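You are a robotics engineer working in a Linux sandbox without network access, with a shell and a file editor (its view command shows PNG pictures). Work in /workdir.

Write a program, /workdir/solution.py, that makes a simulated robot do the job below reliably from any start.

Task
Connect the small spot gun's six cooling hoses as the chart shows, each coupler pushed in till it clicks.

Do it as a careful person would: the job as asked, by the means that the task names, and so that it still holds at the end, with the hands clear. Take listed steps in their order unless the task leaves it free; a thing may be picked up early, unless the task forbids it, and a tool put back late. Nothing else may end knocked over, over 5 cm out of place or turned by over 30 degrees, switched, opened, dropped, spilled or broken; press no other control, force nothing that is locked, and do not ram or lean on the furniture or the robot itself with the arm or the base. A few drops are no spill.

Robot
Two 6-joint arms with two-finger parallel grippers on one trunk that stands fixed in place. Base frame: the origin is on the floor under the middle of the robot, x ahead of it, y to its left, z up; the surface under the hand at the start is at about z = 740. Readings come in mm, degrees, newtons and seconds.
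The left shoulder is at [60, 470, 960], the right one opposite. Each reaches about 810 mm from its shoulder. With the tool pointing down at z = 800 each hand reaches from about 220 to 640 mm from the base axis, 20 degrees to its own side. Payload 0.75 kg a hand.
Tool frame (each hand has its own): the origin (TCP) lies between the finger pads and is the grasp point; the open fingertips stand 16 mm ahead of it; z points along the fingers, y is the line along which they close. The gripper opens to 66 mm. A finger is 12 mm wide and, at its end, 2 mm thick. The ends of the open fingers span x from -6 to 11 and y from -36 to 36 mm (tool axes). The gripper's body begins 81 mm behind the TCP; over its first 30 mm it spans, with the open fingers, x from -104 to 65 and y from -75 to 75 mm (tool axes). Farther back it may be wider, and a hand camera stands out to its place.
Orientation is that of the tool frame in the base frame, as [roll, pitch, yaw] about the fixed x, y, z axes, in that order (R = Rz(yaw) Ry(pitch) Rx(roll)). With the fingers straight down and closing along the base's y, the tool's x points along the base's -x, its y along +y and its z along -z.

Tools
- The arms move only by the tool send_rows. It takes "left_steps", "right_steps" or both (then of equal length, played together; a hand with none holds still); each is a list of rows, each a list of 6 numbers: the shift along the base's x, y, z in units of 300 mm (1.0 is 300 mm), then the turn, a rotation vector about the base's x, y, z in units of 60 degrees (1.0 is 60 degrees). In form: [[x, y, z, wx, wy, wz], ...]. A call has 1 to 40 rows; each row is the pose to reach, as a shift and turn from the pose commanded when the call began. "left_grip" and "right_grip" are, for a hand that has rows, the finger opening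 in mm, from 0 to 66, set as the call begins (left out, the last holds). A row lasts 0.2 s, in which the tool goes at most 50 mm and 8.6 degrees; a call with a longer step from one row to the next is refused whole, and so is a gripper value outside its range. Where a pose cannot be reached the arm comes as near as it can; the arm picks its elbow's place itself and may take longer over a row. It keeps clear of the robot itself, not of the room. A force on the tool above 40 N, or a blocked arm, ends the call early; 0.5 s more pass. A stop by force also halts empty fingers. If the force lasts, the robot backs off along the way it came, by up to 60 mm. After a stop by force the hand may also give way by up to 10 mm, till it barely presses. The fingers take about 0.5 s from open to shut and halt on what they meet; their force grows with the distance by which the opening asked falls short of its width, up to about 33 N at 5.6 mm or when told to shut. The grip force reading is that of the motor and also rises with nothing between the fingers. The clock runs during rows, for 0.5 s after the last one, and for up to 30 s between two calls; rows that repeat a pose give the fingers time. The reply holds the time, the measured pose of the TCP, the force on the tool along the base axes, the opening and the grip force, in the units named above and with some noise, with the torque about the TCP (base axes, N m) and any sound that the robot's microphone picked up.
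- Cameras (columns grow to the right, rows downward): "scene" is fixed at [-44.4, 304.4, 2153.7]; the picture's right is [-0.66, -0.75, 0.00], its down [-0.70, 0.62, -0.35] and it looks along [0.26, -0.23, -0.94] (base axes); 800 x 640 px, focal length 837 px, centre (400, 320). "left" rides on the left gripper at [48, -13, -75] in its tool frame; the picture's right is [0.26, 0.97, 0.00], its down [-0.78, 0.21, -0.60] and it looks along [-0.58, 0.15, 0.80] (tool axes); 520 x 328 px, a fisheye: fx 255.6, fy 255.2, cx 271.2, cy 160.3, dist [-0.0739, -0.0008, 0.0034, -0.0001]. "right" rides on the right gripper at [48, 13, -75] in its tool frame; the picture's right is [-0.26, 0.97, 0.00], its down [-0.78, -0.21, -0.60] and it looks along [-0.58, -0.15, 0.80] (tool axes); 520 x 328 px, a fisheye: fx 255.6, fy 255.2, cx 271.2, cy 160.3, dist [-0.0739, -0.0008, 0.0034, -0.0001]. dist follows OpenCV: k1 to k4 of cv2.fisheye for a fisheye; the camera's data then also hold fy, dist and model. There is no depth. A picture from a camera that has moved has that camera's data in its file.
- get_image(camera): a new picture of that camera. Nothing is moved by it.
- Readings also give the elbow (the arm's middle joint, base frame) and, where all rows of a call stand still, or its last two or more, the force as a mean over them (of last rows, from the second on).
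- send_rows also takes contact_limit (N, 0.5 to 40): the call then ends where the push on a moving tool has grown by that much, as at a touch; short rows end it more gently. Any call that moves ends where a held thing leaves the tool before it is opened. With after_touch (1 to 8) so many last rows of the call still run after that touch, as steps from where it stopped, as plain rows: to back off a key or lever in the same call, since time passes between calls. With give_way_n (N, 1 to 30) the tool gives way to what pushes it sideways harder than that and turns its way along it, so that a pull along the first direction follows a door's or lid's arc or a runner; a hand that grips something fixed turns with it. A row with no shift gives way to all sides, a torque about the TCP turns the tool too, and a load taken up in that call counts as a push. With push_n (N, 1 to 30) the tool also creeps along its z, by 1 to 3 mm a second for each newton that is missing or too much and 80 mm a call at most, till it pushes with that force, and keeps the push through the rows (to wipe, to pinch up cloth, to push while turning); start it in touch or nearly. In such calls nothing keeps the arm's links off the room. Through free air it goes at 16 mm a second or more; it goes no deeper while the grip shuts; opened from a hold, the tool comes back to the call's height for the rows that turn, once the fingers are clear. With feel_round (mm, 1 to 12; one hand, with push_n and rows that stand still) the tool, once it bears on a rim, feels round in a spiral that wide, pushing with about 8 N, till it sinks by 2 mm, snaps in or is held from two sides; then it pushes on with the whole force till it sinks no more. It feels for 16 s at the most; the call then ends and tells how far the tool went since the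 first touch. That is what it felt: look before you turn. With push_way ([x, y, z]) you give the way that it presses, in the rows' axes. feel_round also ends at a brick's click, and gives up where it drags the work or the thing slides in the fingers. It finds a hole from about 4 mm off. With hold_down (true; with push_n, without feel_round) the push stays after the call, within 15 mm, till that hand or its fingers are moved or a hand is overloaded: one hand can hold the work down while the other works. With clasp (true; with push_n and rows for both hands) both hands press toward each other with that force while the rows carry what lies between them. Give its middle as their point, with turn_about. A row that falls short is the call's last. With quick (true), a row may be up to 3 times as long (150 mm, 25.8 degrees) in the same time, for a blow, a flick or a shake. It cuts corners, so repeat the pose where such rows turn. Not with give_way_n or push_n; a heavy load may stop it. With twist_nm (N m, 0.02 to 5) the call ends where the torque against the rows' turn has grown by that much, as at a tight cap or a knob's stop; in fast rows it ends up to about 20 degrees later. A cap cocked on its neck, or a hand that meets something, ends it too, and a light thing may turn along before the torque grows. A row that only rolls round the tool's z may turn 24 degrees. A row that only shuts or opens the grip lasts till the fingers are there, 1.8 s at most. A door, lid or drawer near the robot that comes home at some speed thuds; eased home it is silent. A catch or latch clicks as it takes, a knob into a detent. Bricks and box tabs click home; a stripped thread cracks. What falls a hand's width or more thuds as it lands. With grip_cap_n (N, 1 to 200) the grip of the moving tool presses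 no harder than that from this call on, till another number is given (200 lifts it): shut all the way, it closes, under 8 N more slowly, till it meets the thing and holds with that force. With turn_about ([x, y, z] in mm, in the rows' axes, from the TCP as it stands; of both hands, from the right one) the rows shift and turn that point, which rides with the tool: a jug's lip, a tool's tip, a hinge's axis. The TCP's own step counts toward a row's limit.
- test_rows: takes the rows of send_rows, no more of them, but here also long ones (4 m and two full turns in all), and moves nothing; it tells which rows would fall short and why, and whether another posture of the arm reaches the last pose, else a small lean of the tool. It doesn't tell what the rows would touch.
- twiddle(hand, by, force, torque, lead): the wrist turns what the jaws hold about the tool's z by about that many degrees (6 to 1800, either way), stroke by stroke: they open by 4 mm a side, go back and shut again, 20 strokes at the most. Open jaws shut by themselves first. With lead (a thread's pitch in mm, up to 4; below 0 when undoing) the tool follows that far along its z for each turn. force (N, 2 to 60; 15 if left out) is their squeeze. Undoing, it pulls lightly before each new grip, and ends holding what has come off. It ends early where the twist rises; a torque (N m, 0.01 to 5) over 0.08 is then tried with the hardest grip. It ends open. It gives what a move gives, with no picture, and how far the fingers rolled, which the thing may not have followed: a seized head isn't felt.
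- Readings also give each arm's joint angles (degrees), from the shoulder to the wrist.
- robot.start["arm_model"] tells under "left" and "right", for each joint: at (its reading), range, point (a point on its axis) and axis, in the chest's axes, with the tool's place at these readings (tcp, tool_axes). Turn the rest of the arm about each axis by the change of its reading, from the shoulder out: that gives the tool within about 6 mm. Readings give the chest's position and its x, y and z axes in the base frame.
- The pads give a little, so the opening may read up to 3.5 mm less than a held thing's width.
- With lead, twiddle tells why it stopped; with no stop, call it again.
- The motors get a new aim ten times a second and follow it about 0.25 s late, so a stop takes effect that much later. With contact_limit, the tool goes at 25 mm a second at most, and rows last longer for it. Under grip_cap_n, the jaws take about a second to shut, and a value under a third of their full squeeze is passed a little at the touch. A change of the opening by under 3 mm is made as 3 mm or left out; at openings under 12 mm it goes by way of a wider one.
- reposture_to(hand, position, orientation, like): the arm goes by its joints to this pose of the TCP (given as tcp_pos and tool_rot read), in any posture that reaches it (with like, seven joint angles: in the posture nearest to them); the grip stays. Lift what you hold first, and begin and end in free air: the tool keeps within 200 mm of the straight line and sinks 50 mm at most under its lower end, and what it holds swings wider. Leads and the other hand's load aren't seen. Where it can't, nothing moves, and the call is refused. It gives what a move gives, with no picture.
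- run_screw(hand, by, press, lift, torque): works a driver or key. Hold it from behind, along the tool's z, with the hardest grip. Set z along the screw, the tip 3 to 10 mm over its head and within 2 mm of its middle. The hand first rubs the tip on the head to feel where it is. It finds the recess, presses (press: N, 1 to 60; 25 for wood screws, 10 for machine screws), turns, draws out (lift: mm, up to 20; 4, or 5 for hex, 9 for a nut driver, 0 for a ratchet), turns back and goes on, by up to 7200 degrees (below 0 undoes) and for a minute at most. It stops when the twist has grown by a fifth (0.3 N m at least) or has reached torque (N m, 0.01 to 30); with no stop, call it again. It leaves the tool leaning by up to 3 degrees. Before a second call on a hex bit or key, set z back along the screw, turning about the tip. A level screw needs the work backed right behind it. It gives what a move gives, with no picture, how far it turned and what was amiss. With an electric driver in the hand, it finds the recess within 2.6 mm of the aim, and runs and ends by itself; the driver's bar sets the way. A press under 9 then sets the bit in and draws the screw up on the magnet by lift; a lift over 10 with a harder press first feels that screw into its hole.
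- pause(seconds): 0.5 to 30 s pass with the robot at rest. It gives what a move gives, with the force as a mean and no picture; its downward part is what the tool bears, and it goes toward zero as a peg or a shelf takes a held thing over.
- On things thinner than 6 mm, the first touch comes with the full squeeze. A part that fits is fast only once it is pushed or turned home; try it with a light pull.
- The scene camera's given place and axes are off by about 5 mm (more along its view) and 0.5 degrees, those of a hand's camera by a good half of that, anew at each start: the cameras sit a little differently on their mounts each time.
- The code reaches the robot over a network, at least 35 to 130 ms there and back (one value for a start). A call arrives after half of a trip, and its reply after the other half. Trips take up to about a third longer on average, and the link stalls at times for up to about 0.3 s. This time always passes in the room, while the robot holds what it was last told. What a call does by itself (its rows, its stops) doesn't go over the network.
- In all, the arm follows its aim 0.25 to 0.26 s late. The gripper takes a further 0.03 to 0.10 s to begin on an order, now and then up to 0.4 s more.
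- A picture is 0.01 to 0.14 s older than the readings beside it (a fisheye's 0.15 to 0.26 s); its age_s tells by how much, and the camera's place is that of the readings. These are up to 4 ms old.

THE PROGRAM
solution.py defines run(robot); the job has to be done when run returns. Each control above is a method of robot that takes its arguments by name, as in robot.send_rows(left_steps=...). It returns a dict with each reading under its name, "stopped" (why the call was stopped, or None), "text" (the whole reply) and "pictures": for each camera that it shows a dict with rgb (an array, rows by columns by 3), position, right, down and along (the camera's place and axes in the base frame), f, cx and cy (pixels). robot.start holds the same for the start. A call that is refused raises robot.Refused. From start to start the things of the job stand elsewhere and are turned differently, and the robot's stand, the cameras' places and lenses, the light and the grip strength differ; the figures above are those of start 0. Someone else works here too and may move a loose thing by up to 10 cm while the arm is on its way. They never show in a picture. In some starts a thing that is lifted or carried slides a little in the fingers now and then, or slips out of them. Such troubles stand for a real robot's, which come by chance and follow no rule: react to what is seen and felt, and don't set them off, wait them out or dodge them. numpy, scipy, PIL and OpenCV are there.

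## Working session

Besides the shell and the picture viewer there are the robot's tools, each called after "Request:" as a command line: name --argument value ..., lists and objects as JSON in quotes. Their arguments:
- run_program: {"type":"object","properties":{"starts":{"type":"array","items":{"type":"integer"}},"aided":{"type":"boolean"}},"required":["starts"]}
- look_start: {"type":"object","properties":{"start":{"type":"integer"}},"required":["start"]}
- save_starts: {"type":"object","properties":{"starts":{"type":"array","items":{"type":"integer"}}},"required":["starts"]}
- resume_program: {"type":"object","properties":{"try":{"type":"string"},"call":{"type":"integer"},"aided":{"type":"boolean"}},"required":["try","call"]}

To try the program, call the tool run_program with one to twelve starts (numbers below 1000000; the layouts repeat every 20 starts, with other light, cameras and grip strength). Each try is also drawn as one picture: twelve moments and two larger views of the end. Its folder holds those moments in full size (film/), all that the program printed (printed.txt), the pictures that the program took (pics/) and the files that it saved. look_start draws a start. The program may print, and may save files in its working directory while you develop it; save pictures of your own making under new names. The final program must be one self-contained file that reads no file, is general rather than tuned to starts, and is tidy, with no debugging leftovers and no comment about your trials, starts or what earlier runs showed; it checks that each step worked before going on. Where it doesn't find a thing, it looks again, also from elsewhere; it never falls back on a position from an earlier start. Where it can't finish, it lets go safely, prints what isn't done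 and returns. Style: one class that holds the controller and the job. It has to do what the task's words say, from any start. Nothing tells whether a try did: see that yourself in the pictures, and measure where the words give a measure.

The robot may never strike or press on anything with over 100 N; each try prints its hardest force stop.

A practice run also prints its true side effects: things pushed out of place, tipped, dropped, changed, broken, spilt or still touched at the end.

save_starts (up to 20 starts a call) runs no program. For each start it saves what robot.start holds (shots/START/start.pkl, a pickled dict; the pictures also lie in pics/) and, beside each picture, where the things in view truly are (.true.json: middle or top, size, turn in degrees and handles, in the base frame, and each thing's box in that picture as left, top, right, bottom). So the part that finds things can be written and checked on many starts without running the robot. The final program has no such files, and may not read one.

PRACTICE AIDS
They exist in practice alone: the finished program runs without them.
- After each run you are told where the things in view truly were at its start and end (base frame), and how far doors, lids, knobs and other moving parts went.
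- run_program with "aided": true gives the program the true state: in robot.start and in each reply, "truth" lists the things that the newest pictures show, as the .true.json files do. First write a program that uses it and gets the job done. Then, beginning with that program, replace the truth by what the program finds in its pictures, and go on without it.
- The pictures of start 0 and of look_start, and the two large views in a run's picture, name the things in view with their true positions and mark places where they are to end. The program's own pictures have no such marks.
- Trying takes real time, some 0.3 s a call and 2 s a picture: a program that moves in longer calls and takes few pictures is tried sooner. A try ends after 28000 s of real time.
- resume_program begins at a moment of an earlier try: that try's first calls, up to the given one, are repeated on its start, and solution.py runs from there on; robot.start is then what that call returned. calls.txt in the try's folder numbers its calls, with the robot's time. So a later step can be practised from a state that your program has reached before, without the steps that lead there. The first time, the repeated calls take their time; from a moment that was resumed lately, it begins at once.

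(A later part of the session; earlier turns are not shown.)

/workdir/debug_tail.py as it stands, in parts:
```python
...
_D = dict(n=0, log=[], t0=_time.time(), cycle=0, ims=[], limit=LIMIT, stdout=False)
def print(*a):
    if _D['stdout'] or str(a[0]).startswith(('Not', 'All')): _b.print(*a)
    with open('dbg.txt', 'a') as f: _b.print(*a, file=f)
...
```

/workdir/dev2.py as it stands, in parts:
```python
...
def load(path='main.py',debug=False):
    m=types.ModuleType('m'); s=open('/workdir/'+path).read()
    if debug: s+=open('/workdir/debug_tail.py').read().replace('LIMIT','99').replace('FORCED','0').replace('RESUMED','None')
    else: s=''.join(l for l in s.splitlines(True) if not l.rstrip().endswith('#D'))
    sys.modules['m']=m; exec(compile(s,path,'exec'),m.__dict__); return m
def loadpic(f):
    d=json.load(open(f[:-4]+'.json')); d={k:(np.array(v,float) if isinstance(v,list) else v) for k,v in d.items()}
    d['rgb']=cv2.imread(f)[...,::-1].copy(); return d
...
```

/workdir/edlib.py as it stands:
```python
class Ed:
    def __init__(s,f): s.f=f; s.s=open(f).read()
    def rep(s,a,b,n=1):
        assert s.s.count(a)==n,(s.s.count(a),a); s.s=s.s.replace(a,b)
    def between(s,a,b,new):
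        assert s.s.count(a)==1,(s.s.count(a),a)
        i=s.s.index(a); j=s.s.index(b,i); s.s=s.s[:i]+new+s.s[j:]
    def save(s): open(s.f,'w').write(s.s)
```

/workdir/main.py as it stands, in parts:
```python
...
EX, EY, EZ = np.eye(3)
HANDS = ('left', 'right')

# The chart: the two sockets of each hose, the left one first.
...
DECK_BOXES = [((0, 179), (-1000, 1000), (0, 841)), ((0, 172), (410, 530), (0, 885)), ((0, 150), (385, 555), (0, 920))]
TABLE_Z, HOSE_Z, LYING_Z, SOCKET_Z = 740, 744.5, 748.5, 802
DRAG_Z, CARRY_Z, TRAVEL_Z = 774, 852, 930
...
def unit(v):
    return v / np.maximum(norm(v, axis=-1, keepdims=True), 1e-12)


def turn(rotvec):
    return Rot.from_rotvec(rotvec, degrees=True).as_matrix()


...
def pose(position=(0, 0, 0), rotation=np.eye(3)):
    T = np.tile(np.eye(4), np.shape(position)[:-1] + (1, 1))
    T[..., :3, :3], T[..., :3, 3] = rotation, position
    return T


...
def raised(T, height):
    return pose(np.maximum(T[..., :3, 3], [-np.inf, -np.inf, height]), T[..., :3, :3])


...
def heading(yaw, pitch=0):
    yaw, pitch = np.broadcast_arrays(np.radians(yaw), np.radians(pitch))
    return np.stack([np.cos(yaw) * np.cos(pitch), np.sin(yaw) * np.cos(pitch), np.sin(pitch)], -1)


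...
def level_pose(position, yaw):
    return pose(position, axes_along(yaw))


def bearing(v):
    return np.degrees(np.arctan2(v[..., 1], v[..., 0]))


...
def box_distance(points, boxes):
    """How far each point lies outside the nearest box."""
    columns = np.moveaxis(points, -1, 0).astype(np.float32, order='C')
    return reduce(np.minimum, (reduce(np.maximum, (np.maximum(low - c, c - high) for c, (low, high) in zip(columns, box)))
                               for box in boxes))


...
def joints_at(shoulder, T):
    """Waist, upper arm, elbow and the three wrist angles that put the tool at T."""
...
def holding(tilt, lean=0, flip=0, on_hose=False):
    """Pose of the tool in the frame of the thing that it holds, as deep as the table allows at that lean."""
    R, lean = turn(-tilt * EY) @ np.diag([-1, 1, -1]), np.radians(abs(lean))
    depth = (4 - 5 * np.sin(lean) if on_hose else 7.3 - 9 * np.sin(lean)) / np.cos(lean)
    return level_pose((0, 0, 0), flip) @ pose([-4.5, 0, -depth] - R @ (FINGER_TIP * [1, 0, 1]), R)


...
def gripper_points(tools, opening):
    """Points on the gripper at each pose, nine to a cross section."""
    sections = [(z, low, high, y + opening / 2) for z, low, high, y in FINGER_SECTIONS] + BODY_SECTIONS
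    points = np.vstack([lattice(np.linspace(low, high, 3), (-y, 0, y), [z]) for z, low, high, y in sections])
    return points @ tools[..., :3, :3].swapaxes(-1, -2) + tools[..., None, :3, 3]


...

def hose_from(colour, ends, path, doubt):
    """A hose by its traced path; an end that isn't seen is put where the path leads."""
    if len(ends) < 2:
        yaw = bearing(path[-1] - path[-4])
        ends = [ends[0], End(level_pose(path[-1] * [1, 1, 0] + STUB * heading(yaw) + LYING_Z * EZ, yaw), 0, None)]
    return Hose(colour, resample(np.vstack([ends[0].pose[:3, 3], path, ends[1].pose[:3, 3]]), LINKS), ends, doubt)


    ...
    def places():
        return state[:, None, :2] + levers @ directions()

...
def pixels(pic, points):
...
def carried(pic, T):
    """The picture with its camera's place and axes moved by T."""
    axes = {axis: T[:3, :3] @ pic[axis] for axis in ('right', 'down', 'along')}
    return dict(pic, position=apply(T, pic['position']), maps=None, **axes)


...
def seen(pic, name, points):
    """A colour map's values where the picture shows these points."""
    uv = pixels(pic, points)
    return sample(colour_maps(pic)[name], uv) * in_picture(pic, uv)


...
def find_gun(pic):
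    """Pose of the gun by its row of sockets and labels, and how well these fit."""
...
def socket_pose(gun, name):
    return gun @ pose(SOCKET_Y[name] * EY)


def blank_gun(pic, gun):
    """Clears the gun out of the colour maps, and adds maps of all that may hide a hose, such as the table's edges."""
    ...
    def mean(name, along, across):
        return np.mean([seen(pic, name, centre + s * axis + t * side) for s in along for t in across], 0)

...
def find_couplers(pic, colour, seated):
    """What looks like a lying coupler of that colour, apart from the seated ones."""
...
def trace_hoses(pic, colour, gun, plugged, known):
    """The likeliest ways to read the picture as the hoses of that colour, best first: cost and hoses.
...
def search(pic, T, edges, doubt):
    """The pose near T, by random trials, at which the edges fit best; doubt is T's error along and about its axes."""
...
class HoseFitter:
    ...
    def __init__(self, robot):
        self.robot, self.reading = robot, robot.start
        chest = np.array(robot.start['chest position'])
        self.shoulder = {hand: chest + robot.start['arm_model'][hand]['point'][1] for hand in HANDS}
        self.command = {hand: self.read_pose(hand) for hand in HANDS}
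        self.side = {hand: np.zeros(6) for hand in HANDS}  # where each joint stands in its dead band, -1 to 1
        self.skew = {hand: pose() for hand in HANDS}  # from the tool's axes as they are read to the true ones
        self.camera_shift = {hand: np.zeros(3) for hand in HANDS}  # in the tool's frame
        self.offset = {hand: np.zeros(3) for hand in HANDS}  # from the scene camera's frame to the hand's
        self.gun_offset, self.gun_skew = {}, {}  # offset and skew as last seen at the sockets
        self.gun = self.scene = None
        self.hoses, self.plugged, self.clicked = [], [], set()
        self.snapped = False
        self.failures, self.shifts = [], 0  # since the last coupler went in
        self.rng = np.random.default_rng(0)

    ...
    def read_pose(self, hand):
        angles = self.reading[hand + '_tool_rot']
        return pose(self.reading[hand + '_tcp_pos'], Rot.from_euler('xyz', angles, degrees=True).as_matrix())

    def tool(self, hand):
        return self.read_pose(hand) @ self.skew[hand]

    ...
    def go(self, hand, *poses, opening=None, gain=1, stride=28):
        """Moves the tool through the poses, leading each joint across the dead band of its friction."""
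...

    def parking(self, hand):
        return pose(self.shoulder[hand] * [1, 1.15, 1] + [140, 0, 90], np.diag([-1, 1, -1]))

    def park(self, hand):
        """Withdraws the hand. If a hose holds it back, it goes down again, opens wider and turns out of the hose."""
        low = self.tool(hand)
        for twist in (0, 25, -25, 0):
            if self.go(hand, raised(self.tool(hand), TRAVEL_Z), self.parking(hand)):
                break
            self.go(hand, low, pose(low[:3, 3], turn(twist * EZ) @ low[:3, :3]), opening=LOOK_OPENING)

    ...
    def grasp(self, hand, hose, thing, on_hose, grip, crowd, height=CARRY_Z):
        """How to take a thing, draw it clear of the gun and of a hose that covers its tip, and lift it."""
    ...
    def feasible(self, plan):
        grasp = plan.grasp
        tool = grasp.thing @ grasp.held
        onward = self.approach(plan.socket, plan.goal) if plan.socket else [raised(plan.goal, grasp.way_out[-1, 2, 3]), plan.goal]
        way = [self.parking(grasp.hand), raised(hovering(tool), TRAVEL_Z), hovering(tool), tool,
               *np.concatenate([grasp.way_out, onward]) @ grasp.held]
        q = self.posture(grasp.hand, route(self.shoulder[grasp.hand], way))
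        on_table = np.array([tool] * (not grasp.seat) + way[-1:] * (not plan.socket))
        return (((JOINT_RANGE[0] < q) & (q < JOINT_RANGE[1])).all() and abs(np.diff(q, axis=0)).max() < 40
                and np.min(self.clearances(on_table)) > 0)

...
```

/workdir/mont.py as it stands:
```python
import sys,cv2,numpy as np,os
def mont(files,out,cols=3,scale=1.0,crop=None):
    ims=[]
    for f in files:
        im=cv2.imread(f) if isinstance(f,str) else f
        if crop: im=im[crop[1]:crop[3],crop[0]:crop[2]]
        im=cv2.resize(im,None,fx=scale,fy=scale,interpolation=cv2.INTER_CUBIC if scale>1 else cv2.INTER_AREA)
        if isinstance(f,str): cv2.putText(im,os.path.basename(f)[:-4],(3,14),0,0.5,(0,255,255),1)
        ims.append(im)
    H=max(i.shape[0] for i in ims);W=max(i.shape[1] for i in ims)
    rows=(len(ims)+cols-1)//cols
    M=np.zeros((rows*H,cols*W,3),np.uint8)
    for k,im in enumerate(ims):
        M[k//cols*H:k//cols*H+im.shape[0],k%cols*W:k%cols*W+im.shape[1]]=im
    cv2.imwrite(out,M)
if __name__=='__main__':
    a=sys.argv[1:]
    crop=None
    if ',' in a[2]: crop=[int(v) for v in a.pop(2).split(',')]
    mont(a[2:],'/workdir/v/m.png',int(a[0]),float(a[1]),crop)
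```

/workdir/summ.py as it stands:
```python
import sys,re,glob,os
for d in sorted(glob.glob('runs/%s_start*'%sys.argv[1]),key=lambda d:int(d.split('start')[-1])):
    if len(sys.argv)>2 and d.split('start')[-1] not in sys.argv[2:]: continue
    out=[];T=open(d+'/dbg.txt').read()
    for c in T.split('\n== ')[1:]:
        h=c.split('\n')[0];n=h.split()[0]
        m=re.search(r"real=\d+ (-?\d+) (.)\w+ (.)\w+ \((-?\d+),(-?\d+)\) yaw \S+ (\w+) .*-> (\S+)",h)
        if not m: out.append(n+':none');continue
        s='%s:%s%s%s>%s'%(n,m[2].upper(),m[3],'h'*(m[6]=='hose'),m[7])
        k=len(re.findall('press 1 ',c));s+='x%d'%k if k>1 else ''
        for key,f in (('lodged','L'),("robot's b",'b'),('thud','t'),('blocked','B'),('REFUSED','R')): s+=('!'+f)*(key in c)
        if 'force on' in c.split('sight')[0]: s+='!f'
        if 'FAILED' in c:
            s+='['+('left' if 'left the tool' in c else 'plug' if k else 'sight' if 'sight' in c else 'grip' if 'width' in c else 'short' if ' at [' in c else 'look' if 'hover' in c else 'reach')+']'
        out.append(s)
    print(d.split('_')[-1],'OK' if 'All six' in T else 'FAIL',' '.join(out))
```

View /workdir/shots/561/pics/000_scene.png

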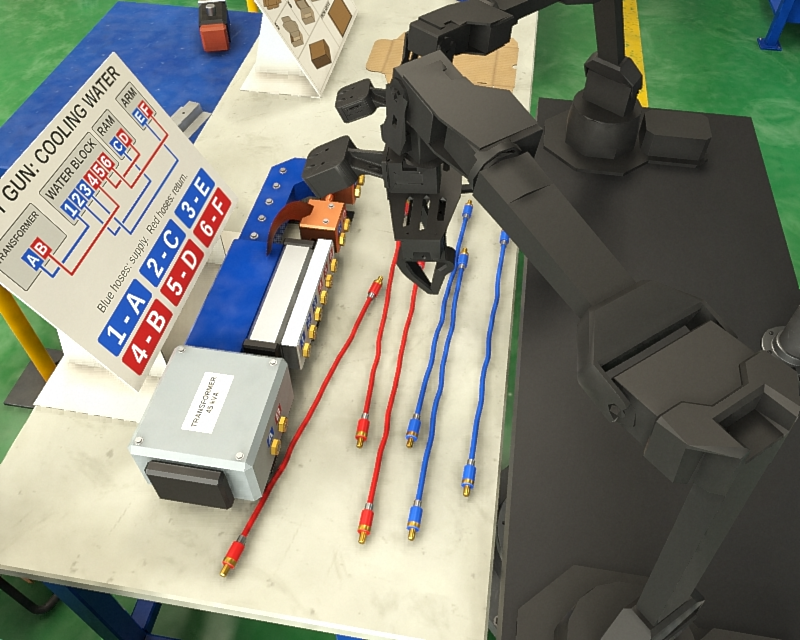

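```bash
cd /workdir && cat > e60.py <<'E'
from edlib import Ed
e=Ed('main.py')
e.rep('''    def parking(self, hand):
        return pose(self.shoulder[hand] * [1, 1.15, 1] + [140, 0, 90], np.diag([-1, 1, -1]))

''','')
e.rep('self.go(hand, raised(self.tool(hand), TRAVEL_Z), self.parking(hand))','self.go(hand, raised(self.tool(hand), TRAVEL_Z), self.parking[hand])')
e.rep('way = [self.parking(grasp.hand),','way = [self.parking[grasp.hand],')
e.rep('''        self.command = {hand: self.read_pose(hand) for hand in HANDS}
''','''        eye = np.array(robot.start['pictures']['scene']['position'])
        self.parking = {hand: parking_pose(self.shoulder[hand], eye) for hand in HANDS}
        self.command = {hand: self.read_pose(hand) for hand in HANDS}
''')
e.rep('''

# Hoses

def hose_from''','''

def parking_pose(shoulder, eye):
    """Where a hand rests: out to its side, or in over the deck if that hides much less of the work from the eye."""
    side = np.sign(shoulder[1])
    poses = level_pose(shoulder + [[140, 70 * side, 90], [0, -157 * side, 90]], np.array([0, -90 * side])) @ DOWN
    rays = gripper_points(poses, 66) - eye
    hidden = (box_distance(eye + rays * (TABLE_Z - eye[2]) / rays[..., 2:], [WORK_AREA]) <= 0).mean(-1)
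    return poses[int(hidden[0] > hidden[1] + .1)]


# Hoses

def hose_from''')
e.rep('''TABLE_Z, HOSE_Z,''','''WORK_AREA = ((180, 560), (-520, 520))
TABLE_Z, HOSE_Z,''')
e.rep('''HANDS = ('left', 'right')
''','''DOWN = np.diag([-1., 1, -1, 1])
HANDS = ('left', 'right')
''')
e.rep("turn(-tilt * EY) @ np.diag([-1, 1, -1])","turn(-tilt * EY) @ DOWN[:3, :3]")
e.save()
E
python3 e60.py && python3 - <<'E'
from dev2 import *
m=load()
D={}
for f in glob.glob('runs/*/pics/000_scene.json')+glob.glob('shots/*/pics/000_scene.json'):
    k=re.search(r'start(\d+)|shots/(\d+)',f); s=int(k.group(1) or k.group(2)); D[s]=json.load(open(f))
S=pickle.load(open('shots/561/start.pkl','rb')); print(S.keys(), S['pictures'].keys(), type(S['pictures']['scene']['position']))
for s in sorted(D):
    eye=np.array(D[s]['position']); out=[]
    for side in (1,-1):
        sh=np.array([61.8,470*side,960.]); P=m.parking_pose(sh,eye)
        poses = m.level_pose(sh + [[140, 70 * side, 90], [0, -157 * side, 90]], np.array([0, -90 * side])) @ m.DOWN
        rays = m.gripper_points(poses, 66) - eye
        out.append((m.box_distance(eye + rays * (m.TABLE_Z - eye[2]) / rays[..., 2:], [m.WORK_AREA]) <= 0).mean(-1).round(2))
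    if max(out[0][0],out[1][0])>0: print(s,eye.round(),out)
print(m.joints_at(np.array([61.8,-470,960.]),m.parking_pose(np.array([61.8,-470,960.]),np.array(D[136]['position']))))
E
```

```text
dict_keys(['stopped', 'text', 't', 'left_tcp_pos', 'left_tool_rot', 'left_ft_force', 'left_torque', 'left_width', 'left_finger_force', 'left_joint angles', 'left_elbow', 'right_tcp_pos', 'right_tool_rot', 'right_ft_force', 'right_torque', 'right_width', 'right_finger_force', 'right_joint angles', 'right_elbow', 'chest position', 'chest axes', 'pictures', 'arm_model']) dict_keys(['scene', 'right', 'left']) <class 'numpy.ndarray'>
2 [ -59.  332. 2157.] [array([0.03, 0.12]), array([0.  , 0.03])]
31 [   5. -342. 2141.] [array([0.  , 0.01]), array([0.03, 0.03])]
40 [  78.  455. 2140.] [array([0.27, 0.  ]), array([0., 0.])]
42 [  45.  364. 2178.] [array([0.06, 0.  ]), array([0., 0.])]
136 [ 121. -780. 1429.] [array([0., 0.]), array([0.94, 0.  ])]
341 [ 110.  329. 2204.] [array([0.03, 0.  ]), array([0., 0.])]
509 [  66.  354. 2148.] [array([0.03, 0.  ]), array([0., 0.])]
527 [ 111.  374. 2158.] [array([0.09, 0.  ]), array([0., 0.])]
561 [ 246.  699. 1629.] [array([0.29, 0.  ]), array([0., 0.])]
578 [ 102.  470. 2147.] [array([0.27, 0.  ]), array([0., 0.])]
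580 [ -40.  357. 2141.] [array([0.03, 0.06]), array([0.  , 0.02])]
598 [  52.  390. 2164.] [array([0.12, 0.  ]), array([0., 0.])]
[ 9.00000000e+01  1.17739396e+02  1.14059255e+02 -2.15268665e-31
  9.36801410e+01  3.50835465e-15]
```

```bash
cd /workdir && cat > t54.py <<'E'
# gun + hoses on a raw scene picture: t54.py PNG...
from dev2 import *
m=load(debug=True); m._D['stdout']=True; m._D['trace']=True
ims=[]
for f in sys.argv[1:]:
    pic=m.carried(loadpic(f),m.pose()); gun,sc=m.find_gun(pic); print(f,gun[:3,3],m.bearing(gun[:3,0]),sc); m.blank_gun(pic,gun)
    im=cv2.resize(pic['rgb'][...,::-1],None,fx=2,fy=2,interpolation=cv2.INTER_CUBIC)
    for col in m.CHART:
        r=m.trace_hoses(pic,col,gun,[],[]); print([(round(c),len(h)) for c,h in r[:5]])
        for h in r[0][1]:
            cv2.polylines(im,[((m.pixels(pic,h.shape)*2+.5)*16).astype(np.int32)],False,(0,255,255),1,cv2.LINE_AA,4)
            for e in h.ends: cv2.circle(im,tuple((m.pixels(pic,e.pose[:3,3])*2).astype(int).tolist()),5,(0,255,0) if e.score else (0,0,0),1)
    for n in m.SOCKET_Y: cv2.circle(im,tuple((m.pixels(pic,m.socket_pose(gun,n)[:3,3])*2).astype(int).tolist()),3,(255,0,255),1)
    ims.append(im[300:1200,400:1250])
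cv2.imwrite('v/m.png',np.hstack(ims))
E
python3 t54.py runs/036_start136/pics/000_scene.png shots/561/pics/000_scene.png; python3 - <<'E'
import json
d=json.load(open('/workdir/shots/561/pics/000_scene.true.json'))
for t in (d if isinstance(d,list) else d.get('things',d)): print(str(t)[:200])
E
```

```text
runs/036_start136/pics/000_scene.png [491.  95. 802.] -0.25 0.5011586
   ends [(0, (252, -378, -88, 0.89)), (1, (296, -232, -92, 0.8)), (2, (225, -295, -94, 0.87)), (3, (282, 118, 77, 0.44))]
   opts [(-8, 0, 3), (-3, 0), (-2, 2), (2, 0, 2), (5, 1), (12, 3), (18, 0, 1), (20, 2, 3), (40, 1, 3), (41, 1, 2)]
[(-3, 3), (2, 3), (16, 3), (55, 3), (69, 3)]
   ends [(0, (464, -336, -83, 0.93)), (1, (408, -280, -96, 0.94)), (2, (344, -165, -90, 0.87)), (3, (370, 153, 104, 0.61)), (4, (434, 216, 93, 0.52))]
   opts [(-7, 1, 4), (-6, 0, 1), (-5, 0, 3), (2, 1), (4, 0), (8, 2), (9, 1, 3), (15, 3), (15, 4), (27, 0, 4), (32, 3, 4), (58, 2, 3)]
[(-3, 3), (6, 3), (18, 3), (19, 3), (26, 3)]
shots/561/pics/000_scene.png [491.   88.5 802. ] -0.25 0.81574017
   ends [(0, (294, 299, 88, 0.92)), (1, (230, 225, 88, 0.84)), (2, (318, 163, 87, 0.76)), (3, (284, -199, -92, 0.7)), (4, (290, -334, -93, 0.66))]
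   opts [(-18, 0, 3), (-9, 2, 4), (-4, 0), (-2, 1), (2, 3), (3, 2), (5, 0, 2), (7, 4), (10, 3, 4), (23, 2, 3), (50, 0, 4), (78, 0, 1)]
[(-26, 3), (-13, 3), (-12, 3), (-9, 3), (-4, 3)]
   ends [(0, (358, 315, 90, 0.97)), (1, (518, 387, 78, 0.97)), (2, (426, -106, -100, 0.84)), (3, (391, 175, 92, 0.89))]
   opts [(-21, 1, 2), (-5, 0), (-3, 1), (1, 2), (3, 3), (11, 0, 3), (60, 1, 3), (61, 2, 3)]
[(-20, 3), (-2, 3), (3, 3), (82, 2), (88, 3)]
{'name': 'blue cooling hose', 'centre': [221.0, -20.0, 745.0], 'corners': [[228.0, 205.0, 748.0], [228.0, 205.0, 748.0], [214.0, -245.0, 748.0], [214.0, -245.0, 748.0]], 'top_z': 748.0, 'box': [469, 2
{'name': 'blue hose coupler', 'centre': [229.0, 230.0, 748.0], 'size': [17.0, 17.0, 54.0], 'yaw': -2.0, 'tilt': 90, 'foot_top_z': [740.0, 757.0], 'box': [461, 459, 476, 497]}
{'name': 'blue hose coupler', 'centre': [213.0, -270.0, 748.0], 'size': [17.0, 17.0, 54.0], 'yaw': -2.0, 'tilt': 90, 'foot_top_z': [740.0, 757.0], 'box': [500, 230, 509, 247]}
{'name': 'blue cooling hose', 'centre': [287.0, 53.0, 745.0], 'corners': [[282.0, -172.0, 748.0], [292.0, 278.0, 748.0], [292.0, 278.0, 748.0], [282.0, -172.0, 748.0]], 'top_z': 748.0, 'box': [415, 26
{'name': 'blue hose coupler', 'centre': [293.0, 303.0, 748.0], 'size': [17.0, 17.0, 54.0], 'yaw': -1.0, 'tilt': 90, 'foot_top_z': [740.0, 757.0], 'box': [407, 500, 423, 541]}
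{'name': 'blue hose coupler', 'centre': [282.0, -197.0, 748.0], 'size': [17.0, 17.0, 54.0], 'yaw': -1.0, 'tilt': 90, 'foot_top_z': [740.0, 757.0], 'box': [457, 247, 469, 272]}
{'name': 'blue cooling hose', 'centre': [302.0, -81.0, 745.0], 'corners': [[314.0, 143.0, 748.0], [314.0, 143.0, 748.0], [289.0, -306.0, 748.0], [289.0, -306.0, 748.0]], 'top_z': 748.0, 'box': [415, 2
{'name': 'blue hose coupler', 'centre': [316.0, 168.0, 748.0], 'size': [17.0, 17.0, 54.0], 'yaw': -3.0, 'tilt': 90, 'foot_top_z': [740.0, 757.0], 'box': [406, 413, 421, 448]}
{'name': 'blue hose coupler', 'centre': [288.0, -331.0, 748.0], 'size': [17.0, 17.0, 54.0], 'yaw': -3.0, 'tilt': 90, 'foot_top_z': [740.0, 757.0], 'box': [462, 200, 473, 221]}
{'name': 'red cooling hose', 'centre': [356.0, 68.0, 745.0], 'corners': [[356.0, -157.0, 748.0], [356.0, 293.0, 748.0], [356.0, 293.0, 748.0], [356.0, -157.0, 748.0]], 'top_z': 748.0, 'box': [367, 284
{'name': 'red hose coupler', 'centre': [356.0, 318.0, 748.0], 'size': [17.0, 17.0, 54.0], 'yaw': 0.0, 'tilt': 90, 'foot_top_z': [740.0, 757.0], 'box': [357, 503, 374, 544]}
{'name': 'red hose coupler', 'centre': [356.0, -182.0, 748.0], 'size': [17.0, 17.0, 54.0], 'yaw': 0.0, 'tilt': 90, 'foot_top_z': [740.0, 757.0], 'box': [418, 262, 425, 269]}
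{'name': 'red cooling hose', 'centre': [398.0, -69.0, 745.0], 'corners': [[408.0, -294.0, 748.0], [389.0, 155.0, 748.0], [389.0, 155.0, 748.0], [408.0, -294.0, 748.0]], 'top_z': 748.0, 'box': [363, 21
{'name': 'red hose coupler', 'centre': [388.0, 180.0, 748.0], 'size': [17.0, 17.0, 54.0], 'yaw': 3.0, 'tilt': 90, 'foot_top_z': [740.0, 757.0], 'box': [355, 413, 370, 449]}
{'name': 'red hose coupler', 'centre': [409.0, -319.0, 748.0], 'size': [17.0, 17.0, 54.0], 'yaw': 3.0, 'tilt': 90, 'foot_top_z': [740.0, 757.0], 'box': [404, 200, 409, 218]}
{'name': 'red cooling hose', 'centre': [468.0, 144.0, 745.0], 'corners': [[510.0, 365.0, 748.0], [510.0, 365.0, 748.0], [427.0, -78.0, 748.0], [427.0, -78.0, 748.0]], 'top_z': 748.0, 'box': [241, 297,
```

View /workdir/v/m.png

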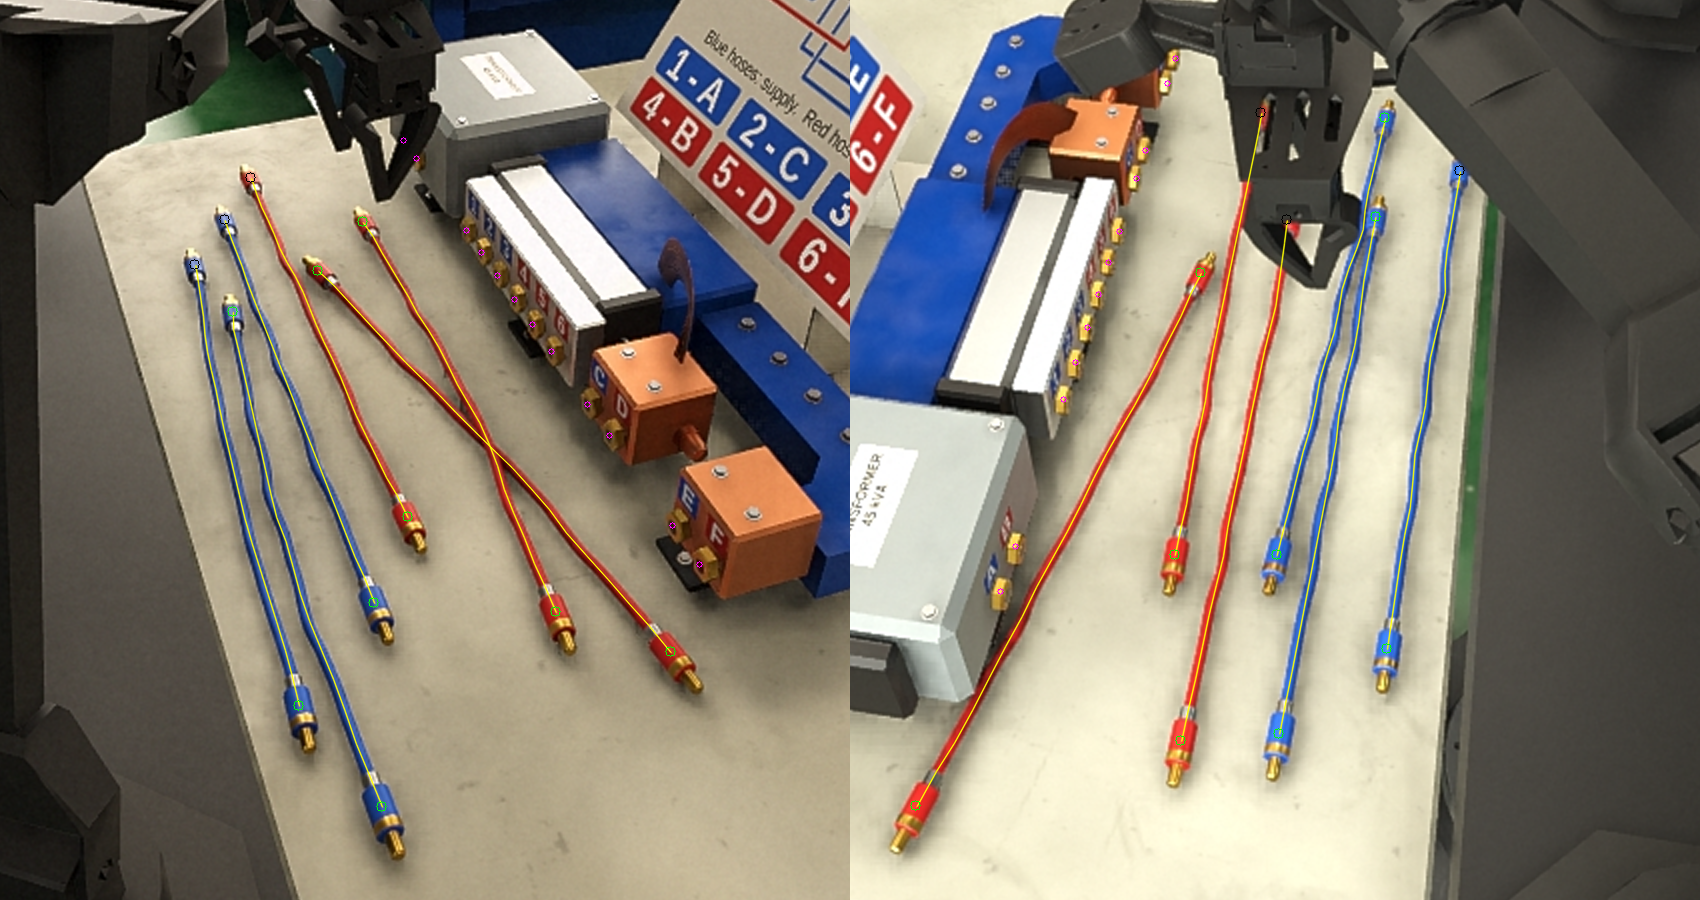

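```bash
cd /workdir && cat t51.py t48.py; ls runs | cut -d_ -f1 | uniq -c | tail -15
```

```text
# couplers found under the gun's cover, and what the tracer makes of them
from dev2 import *
m=load(); o=load('main_034.py')
def key(H): return sorted((h.colour,*sorted(str(e.socket or (e.pose[:2,3]/12).round()) for e in h.ends)) for h in H)
for d in sorted(sum((glob.glob('runs/%s_start*'%r) for r in sys.argv[1:]),[])):
    run,s=re.findall(r'(\d+)_start(\d+)',d)[0]
    for f in sorted(glob.glob(d+'/state*.pkl'))[::4]:
        c=int(f[-6:-4]); st,H,pic=state(run,s,c,m); gun=st['gun']
        if pic.get('model')=='fisheye': continue
        m.blank_gun(pic,gun)
        for col in m.CHART:
            seated=[m.End(m.socket_pose(gun,n)@m.pose(-15*m.EX),1,n) for n in st['plugged'] if m.COLOUR[n]==col]
            E=[(m.apply(np.linalg.inv(gun),e.pose[:3,3])[:2].round().tolist(),round(m.bearing(e.pose[:3,0])),round(float(e.score),2)) for e in m.find_couplers(pic,col,seated) if m.seen(pic,'gun',e.pose[None,:3,3])[0]>.3]
            if E: print(run,s,c,col,E,flush=True)
# which states read differently when a missing hose costs more
from dev2 import *
m=load()
for d in sorted(sum((glob.glob('runs/%s_start*'%r) for r in sys.argv[1:]),[])):
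    run,s=re.findall(r'(\d+)_start(\d+)',d)[0]; known=[]
    for f in sorted(glob.glob(d+'/state*.pkl')):
        c=int(f[-6:-4]); st,H,pic=state(run,s,c,m)
        if len(H)<6 and pic.get('model')!='fisheye':
            m.blank_gun(pic,st['gun'])
            for col in m.CHART:
                if sum(h.colour==col for h in H)<3:
                    r=m.trace_hoses(pic,col,st['gun'],st['plugged'],known)
                    by={}
                    for cost,h in r: by.setdefault(len(h),(round(cost),[(round(x.doubt),[e.socket or round(float(e.score),2) for e in x.ends]) for x in h]))
                    print(run,s,c,col,by,flush=True)
        known=H
     12 022
     10 023
     12 024
     12 025
      1 026
      1 027
      1 028
      1 029
      1 030
     12 031
     12 032
      1 033
     12 034
      2 035
     12 036
```

```bash
cd /workdir && cat > e61.py <<'E'
from edlib import Ed
e=Ed('main.py')
e.between('''    axis, side = heading(places[:, 2]), heading(places[:, 2] + 90)
''','''    return np.minimum(.4 * body''','''    axis = heading(places[:, 2])
    side = unit(np.cross(pic['position'] - centre, axis))

    def mean(name, along, across, height):
        surface = centre + height * np.cross(axis, side)
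        return np.mean([seen(pic, name, surface + s * axis + t * side) for s in along for t in across], 0)

    body = (mean(colour, (-12, -4, 3), (-6, 0, 6), 6) + .6 * mean('gun', (-12, -4, 3), (-6, 0, 6), 6)
            - .3 * mean(colour, (-10, 0), (-12, 12), 0))
    brass = (mean('brass', (11,), (-5, 0, 5), 7) + 2 * mean('brass', (19, 25), (-1.5, 1.5), 2)) / 3
    neck = mean(colour, (-30, -35), (-2, 2), 2) - mean(colour, (-21, -19), (-2, 2), 5)
''')
e.save()
E
cat edlib.py; python3 e61.py; sed -n '/^def coupler_scores/,/^def find_couplers/p' main.py
cat > t55.py <<'E'
# coupler scores at the true couplers on saved starts, old against new
from dev2 import *
ms=[load(a) for a in sys.argv[1:]]
fs=sorted(glob.glob('shots/*/pics/000_scene.png'))[::3]
R=[[] for _ in ms]; F=[0]*len(ms)
for f in fs:
    T=json.load(open(f[:-4]+'.true.json')); T=T if isinstance(T,list) else T['things']
    for k,m in enumerate(ms):
        pic=m.carried(loadpic(f),m.pose())
        if k==0: gun,sc=m.find_gun(pic)
        m.blank_gun(pic,gun); rows=[]
        for col in m.CHART:
            C=np.array([t['centre'] for t in T if t['name']==col+' hose coupler']).reshape(-1,3)
            if not len(C): continue
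            for e in m.find_couplers(pic,col,[]):
                d=e.pose[:2,3]-C[:,:2]; i=np.linalg.norm(d,axis=1).argmin()
                if np.linalg.norm(d[i])<32: rows.append([*d[i],e.score,*e.pose[:2,0]])
                else: F[k]+=1
        rows=np.array(rows); rows[:,:2]-=np.median(rows[:,:2],0); R[k].append(rows)
for k,m in enumerate(ms):
    r=np.vstack(R[k]); print(sys.argv[1+k],len(r),'false',F[k],'err',np.percentile(np.linalg.norm(r[:,:2],axis=1),[50,75,90]).round(2),'along',(r[:,:2]*r[:,3:5]).sum(1).mean().round(2),'score',np.percentile(r[:,2],[5,10,25,50,75]).round(2))
E
python3 t54.py runs/036_start136/pics/000_scene.png shots/561/pics/000_scene.png | grep ends; time python3 t55.py main_035.py main.py
```

```text
class Ed:
    def __init__(s,f): s.f=f; s.s=open(f).read()
    def rep(s,a,b,n=1):
        assert s.s.count(a)==n,(s.s.count(a),a); s.s=s.s.replace(a,b)
    def between(s,a,b,new):
        assert s.s.count(a)==1,(s.s.count(a),a)
        i=s.s.index(a); j=s.s.index(b,i); s.s=s.s[:i]+new+s.s[j:]
    def save(s): open(s.f,'w').write(s.s)
def coupler_scores(pic, colour, places):
    """How well a lying coupler fits at each (x, y, yaw); the gun may hide its body."""
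    centre = np.column_stack([places[:, :2], np.full(len(places), LYING_Z)])
    axis = heading(places[:, 2])
    side = unit(np.cross(pic['position'] - centre, axis))

    def mean(name, along, across, height):
        surface = centre + height * np.cross(axis, side)
        return np.mean([seen(pic, name, surface + s * axis + t * side) for s in along for t in across], 0)

    body = (mean(colour, (-12, -4, 3), (-6, 0, 6), 6) + .6 * mean('gun', (-12, -4, 3), (-6, 0, 6), 6)
            - .3 * mean(colour, (-10, 0), (-12, 12), 0))
    brass = (mean('brass', (11,), (-5, 0, 5), 7) + 2 * mean('brass', (19, 25), (-1.5, 1.5), 2)) / 3
    neck = mean(colour, (-30, -35), (-2, 2), 2) - mean(colour, (-21, -19), (-2, 2), 5)
    return np.minimum(.4 * body + .35 * brass + .25 * neck, 2 * np.minimum(body, brass))


def find_couplers(pic, colour, seated):
   ends [(0, (252, -382, -88, 0.9)), (1, (225, -299, -94, 0.88)), (2, (296, -237, -90, 0.82)), (3, (282, 114, 80, 0.48))]
   ends [(0, (464, -338, -83, 0.9)), (1, (407, -284, -97, 0.91)), (2, (344, -169, -90, 0.86)), (3, (372, 148, 104, 0.64)), (4, (434, 209, 92, 0.57))]
   ends [(0, (295, 302, 88, 0.94)), (1, (230, 228, 88, 0.88)), (2, (318, 166, 87, 0.82)), (3, (284, -196, -92, 0.73)), (4, (290, -330, -93, 0.68))]
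   ends [(0, (358, 317, 90, 0.97)), (1, (518, 388, 78, 0.96)), (2, (390, 178, 92, 0.91)), (3, (426, -101, -100, 0.88))]
main_035.py 387 false 108 err [1.6  2.81 4.55] along -0.84 score [0.46 0.59 0.74 0.83 0.88]
main.py 385 false 111 err [2.   3.35 5.04] along -1.72 score [0.49 0.61 0.75 0.84 0.89]
real	0m48.874s
user	1m30.550s
sys	0m1.968s
```

```bash
cd /workdir && python3 summ.py 036 130 | cut -c1-220
```

```text
start130 FAIL 1:Lb>~[grip] 2:Rr>~ 3:Lr>~ 4:Lr>~ 5:Lr>5 6:Rr>D 7:Rb>~ 8:Lrh>~!f 9:Lrh>~ 10:Rb>E 11:Lb>3x2!L 12:Lr>B 13:Lr>4[left] 14:Lr>4!b[short] 15:Lr>4!b[short] 16:Lr>4!b 17:Rb>~ 18:Rb>~ 19:Rb>~ 20:Lb>A 21:Lb>1!b[sight
```

```bash
cd /workdir && python3 mont.py 4 0.48 $(for i in 01 03 05 07 09 11 13 15 16 17 18 19 20 21 22 23 24 25 26 27; do echo runs/036_start130/top$i.jpg; done)
```

```text
(no output)
```

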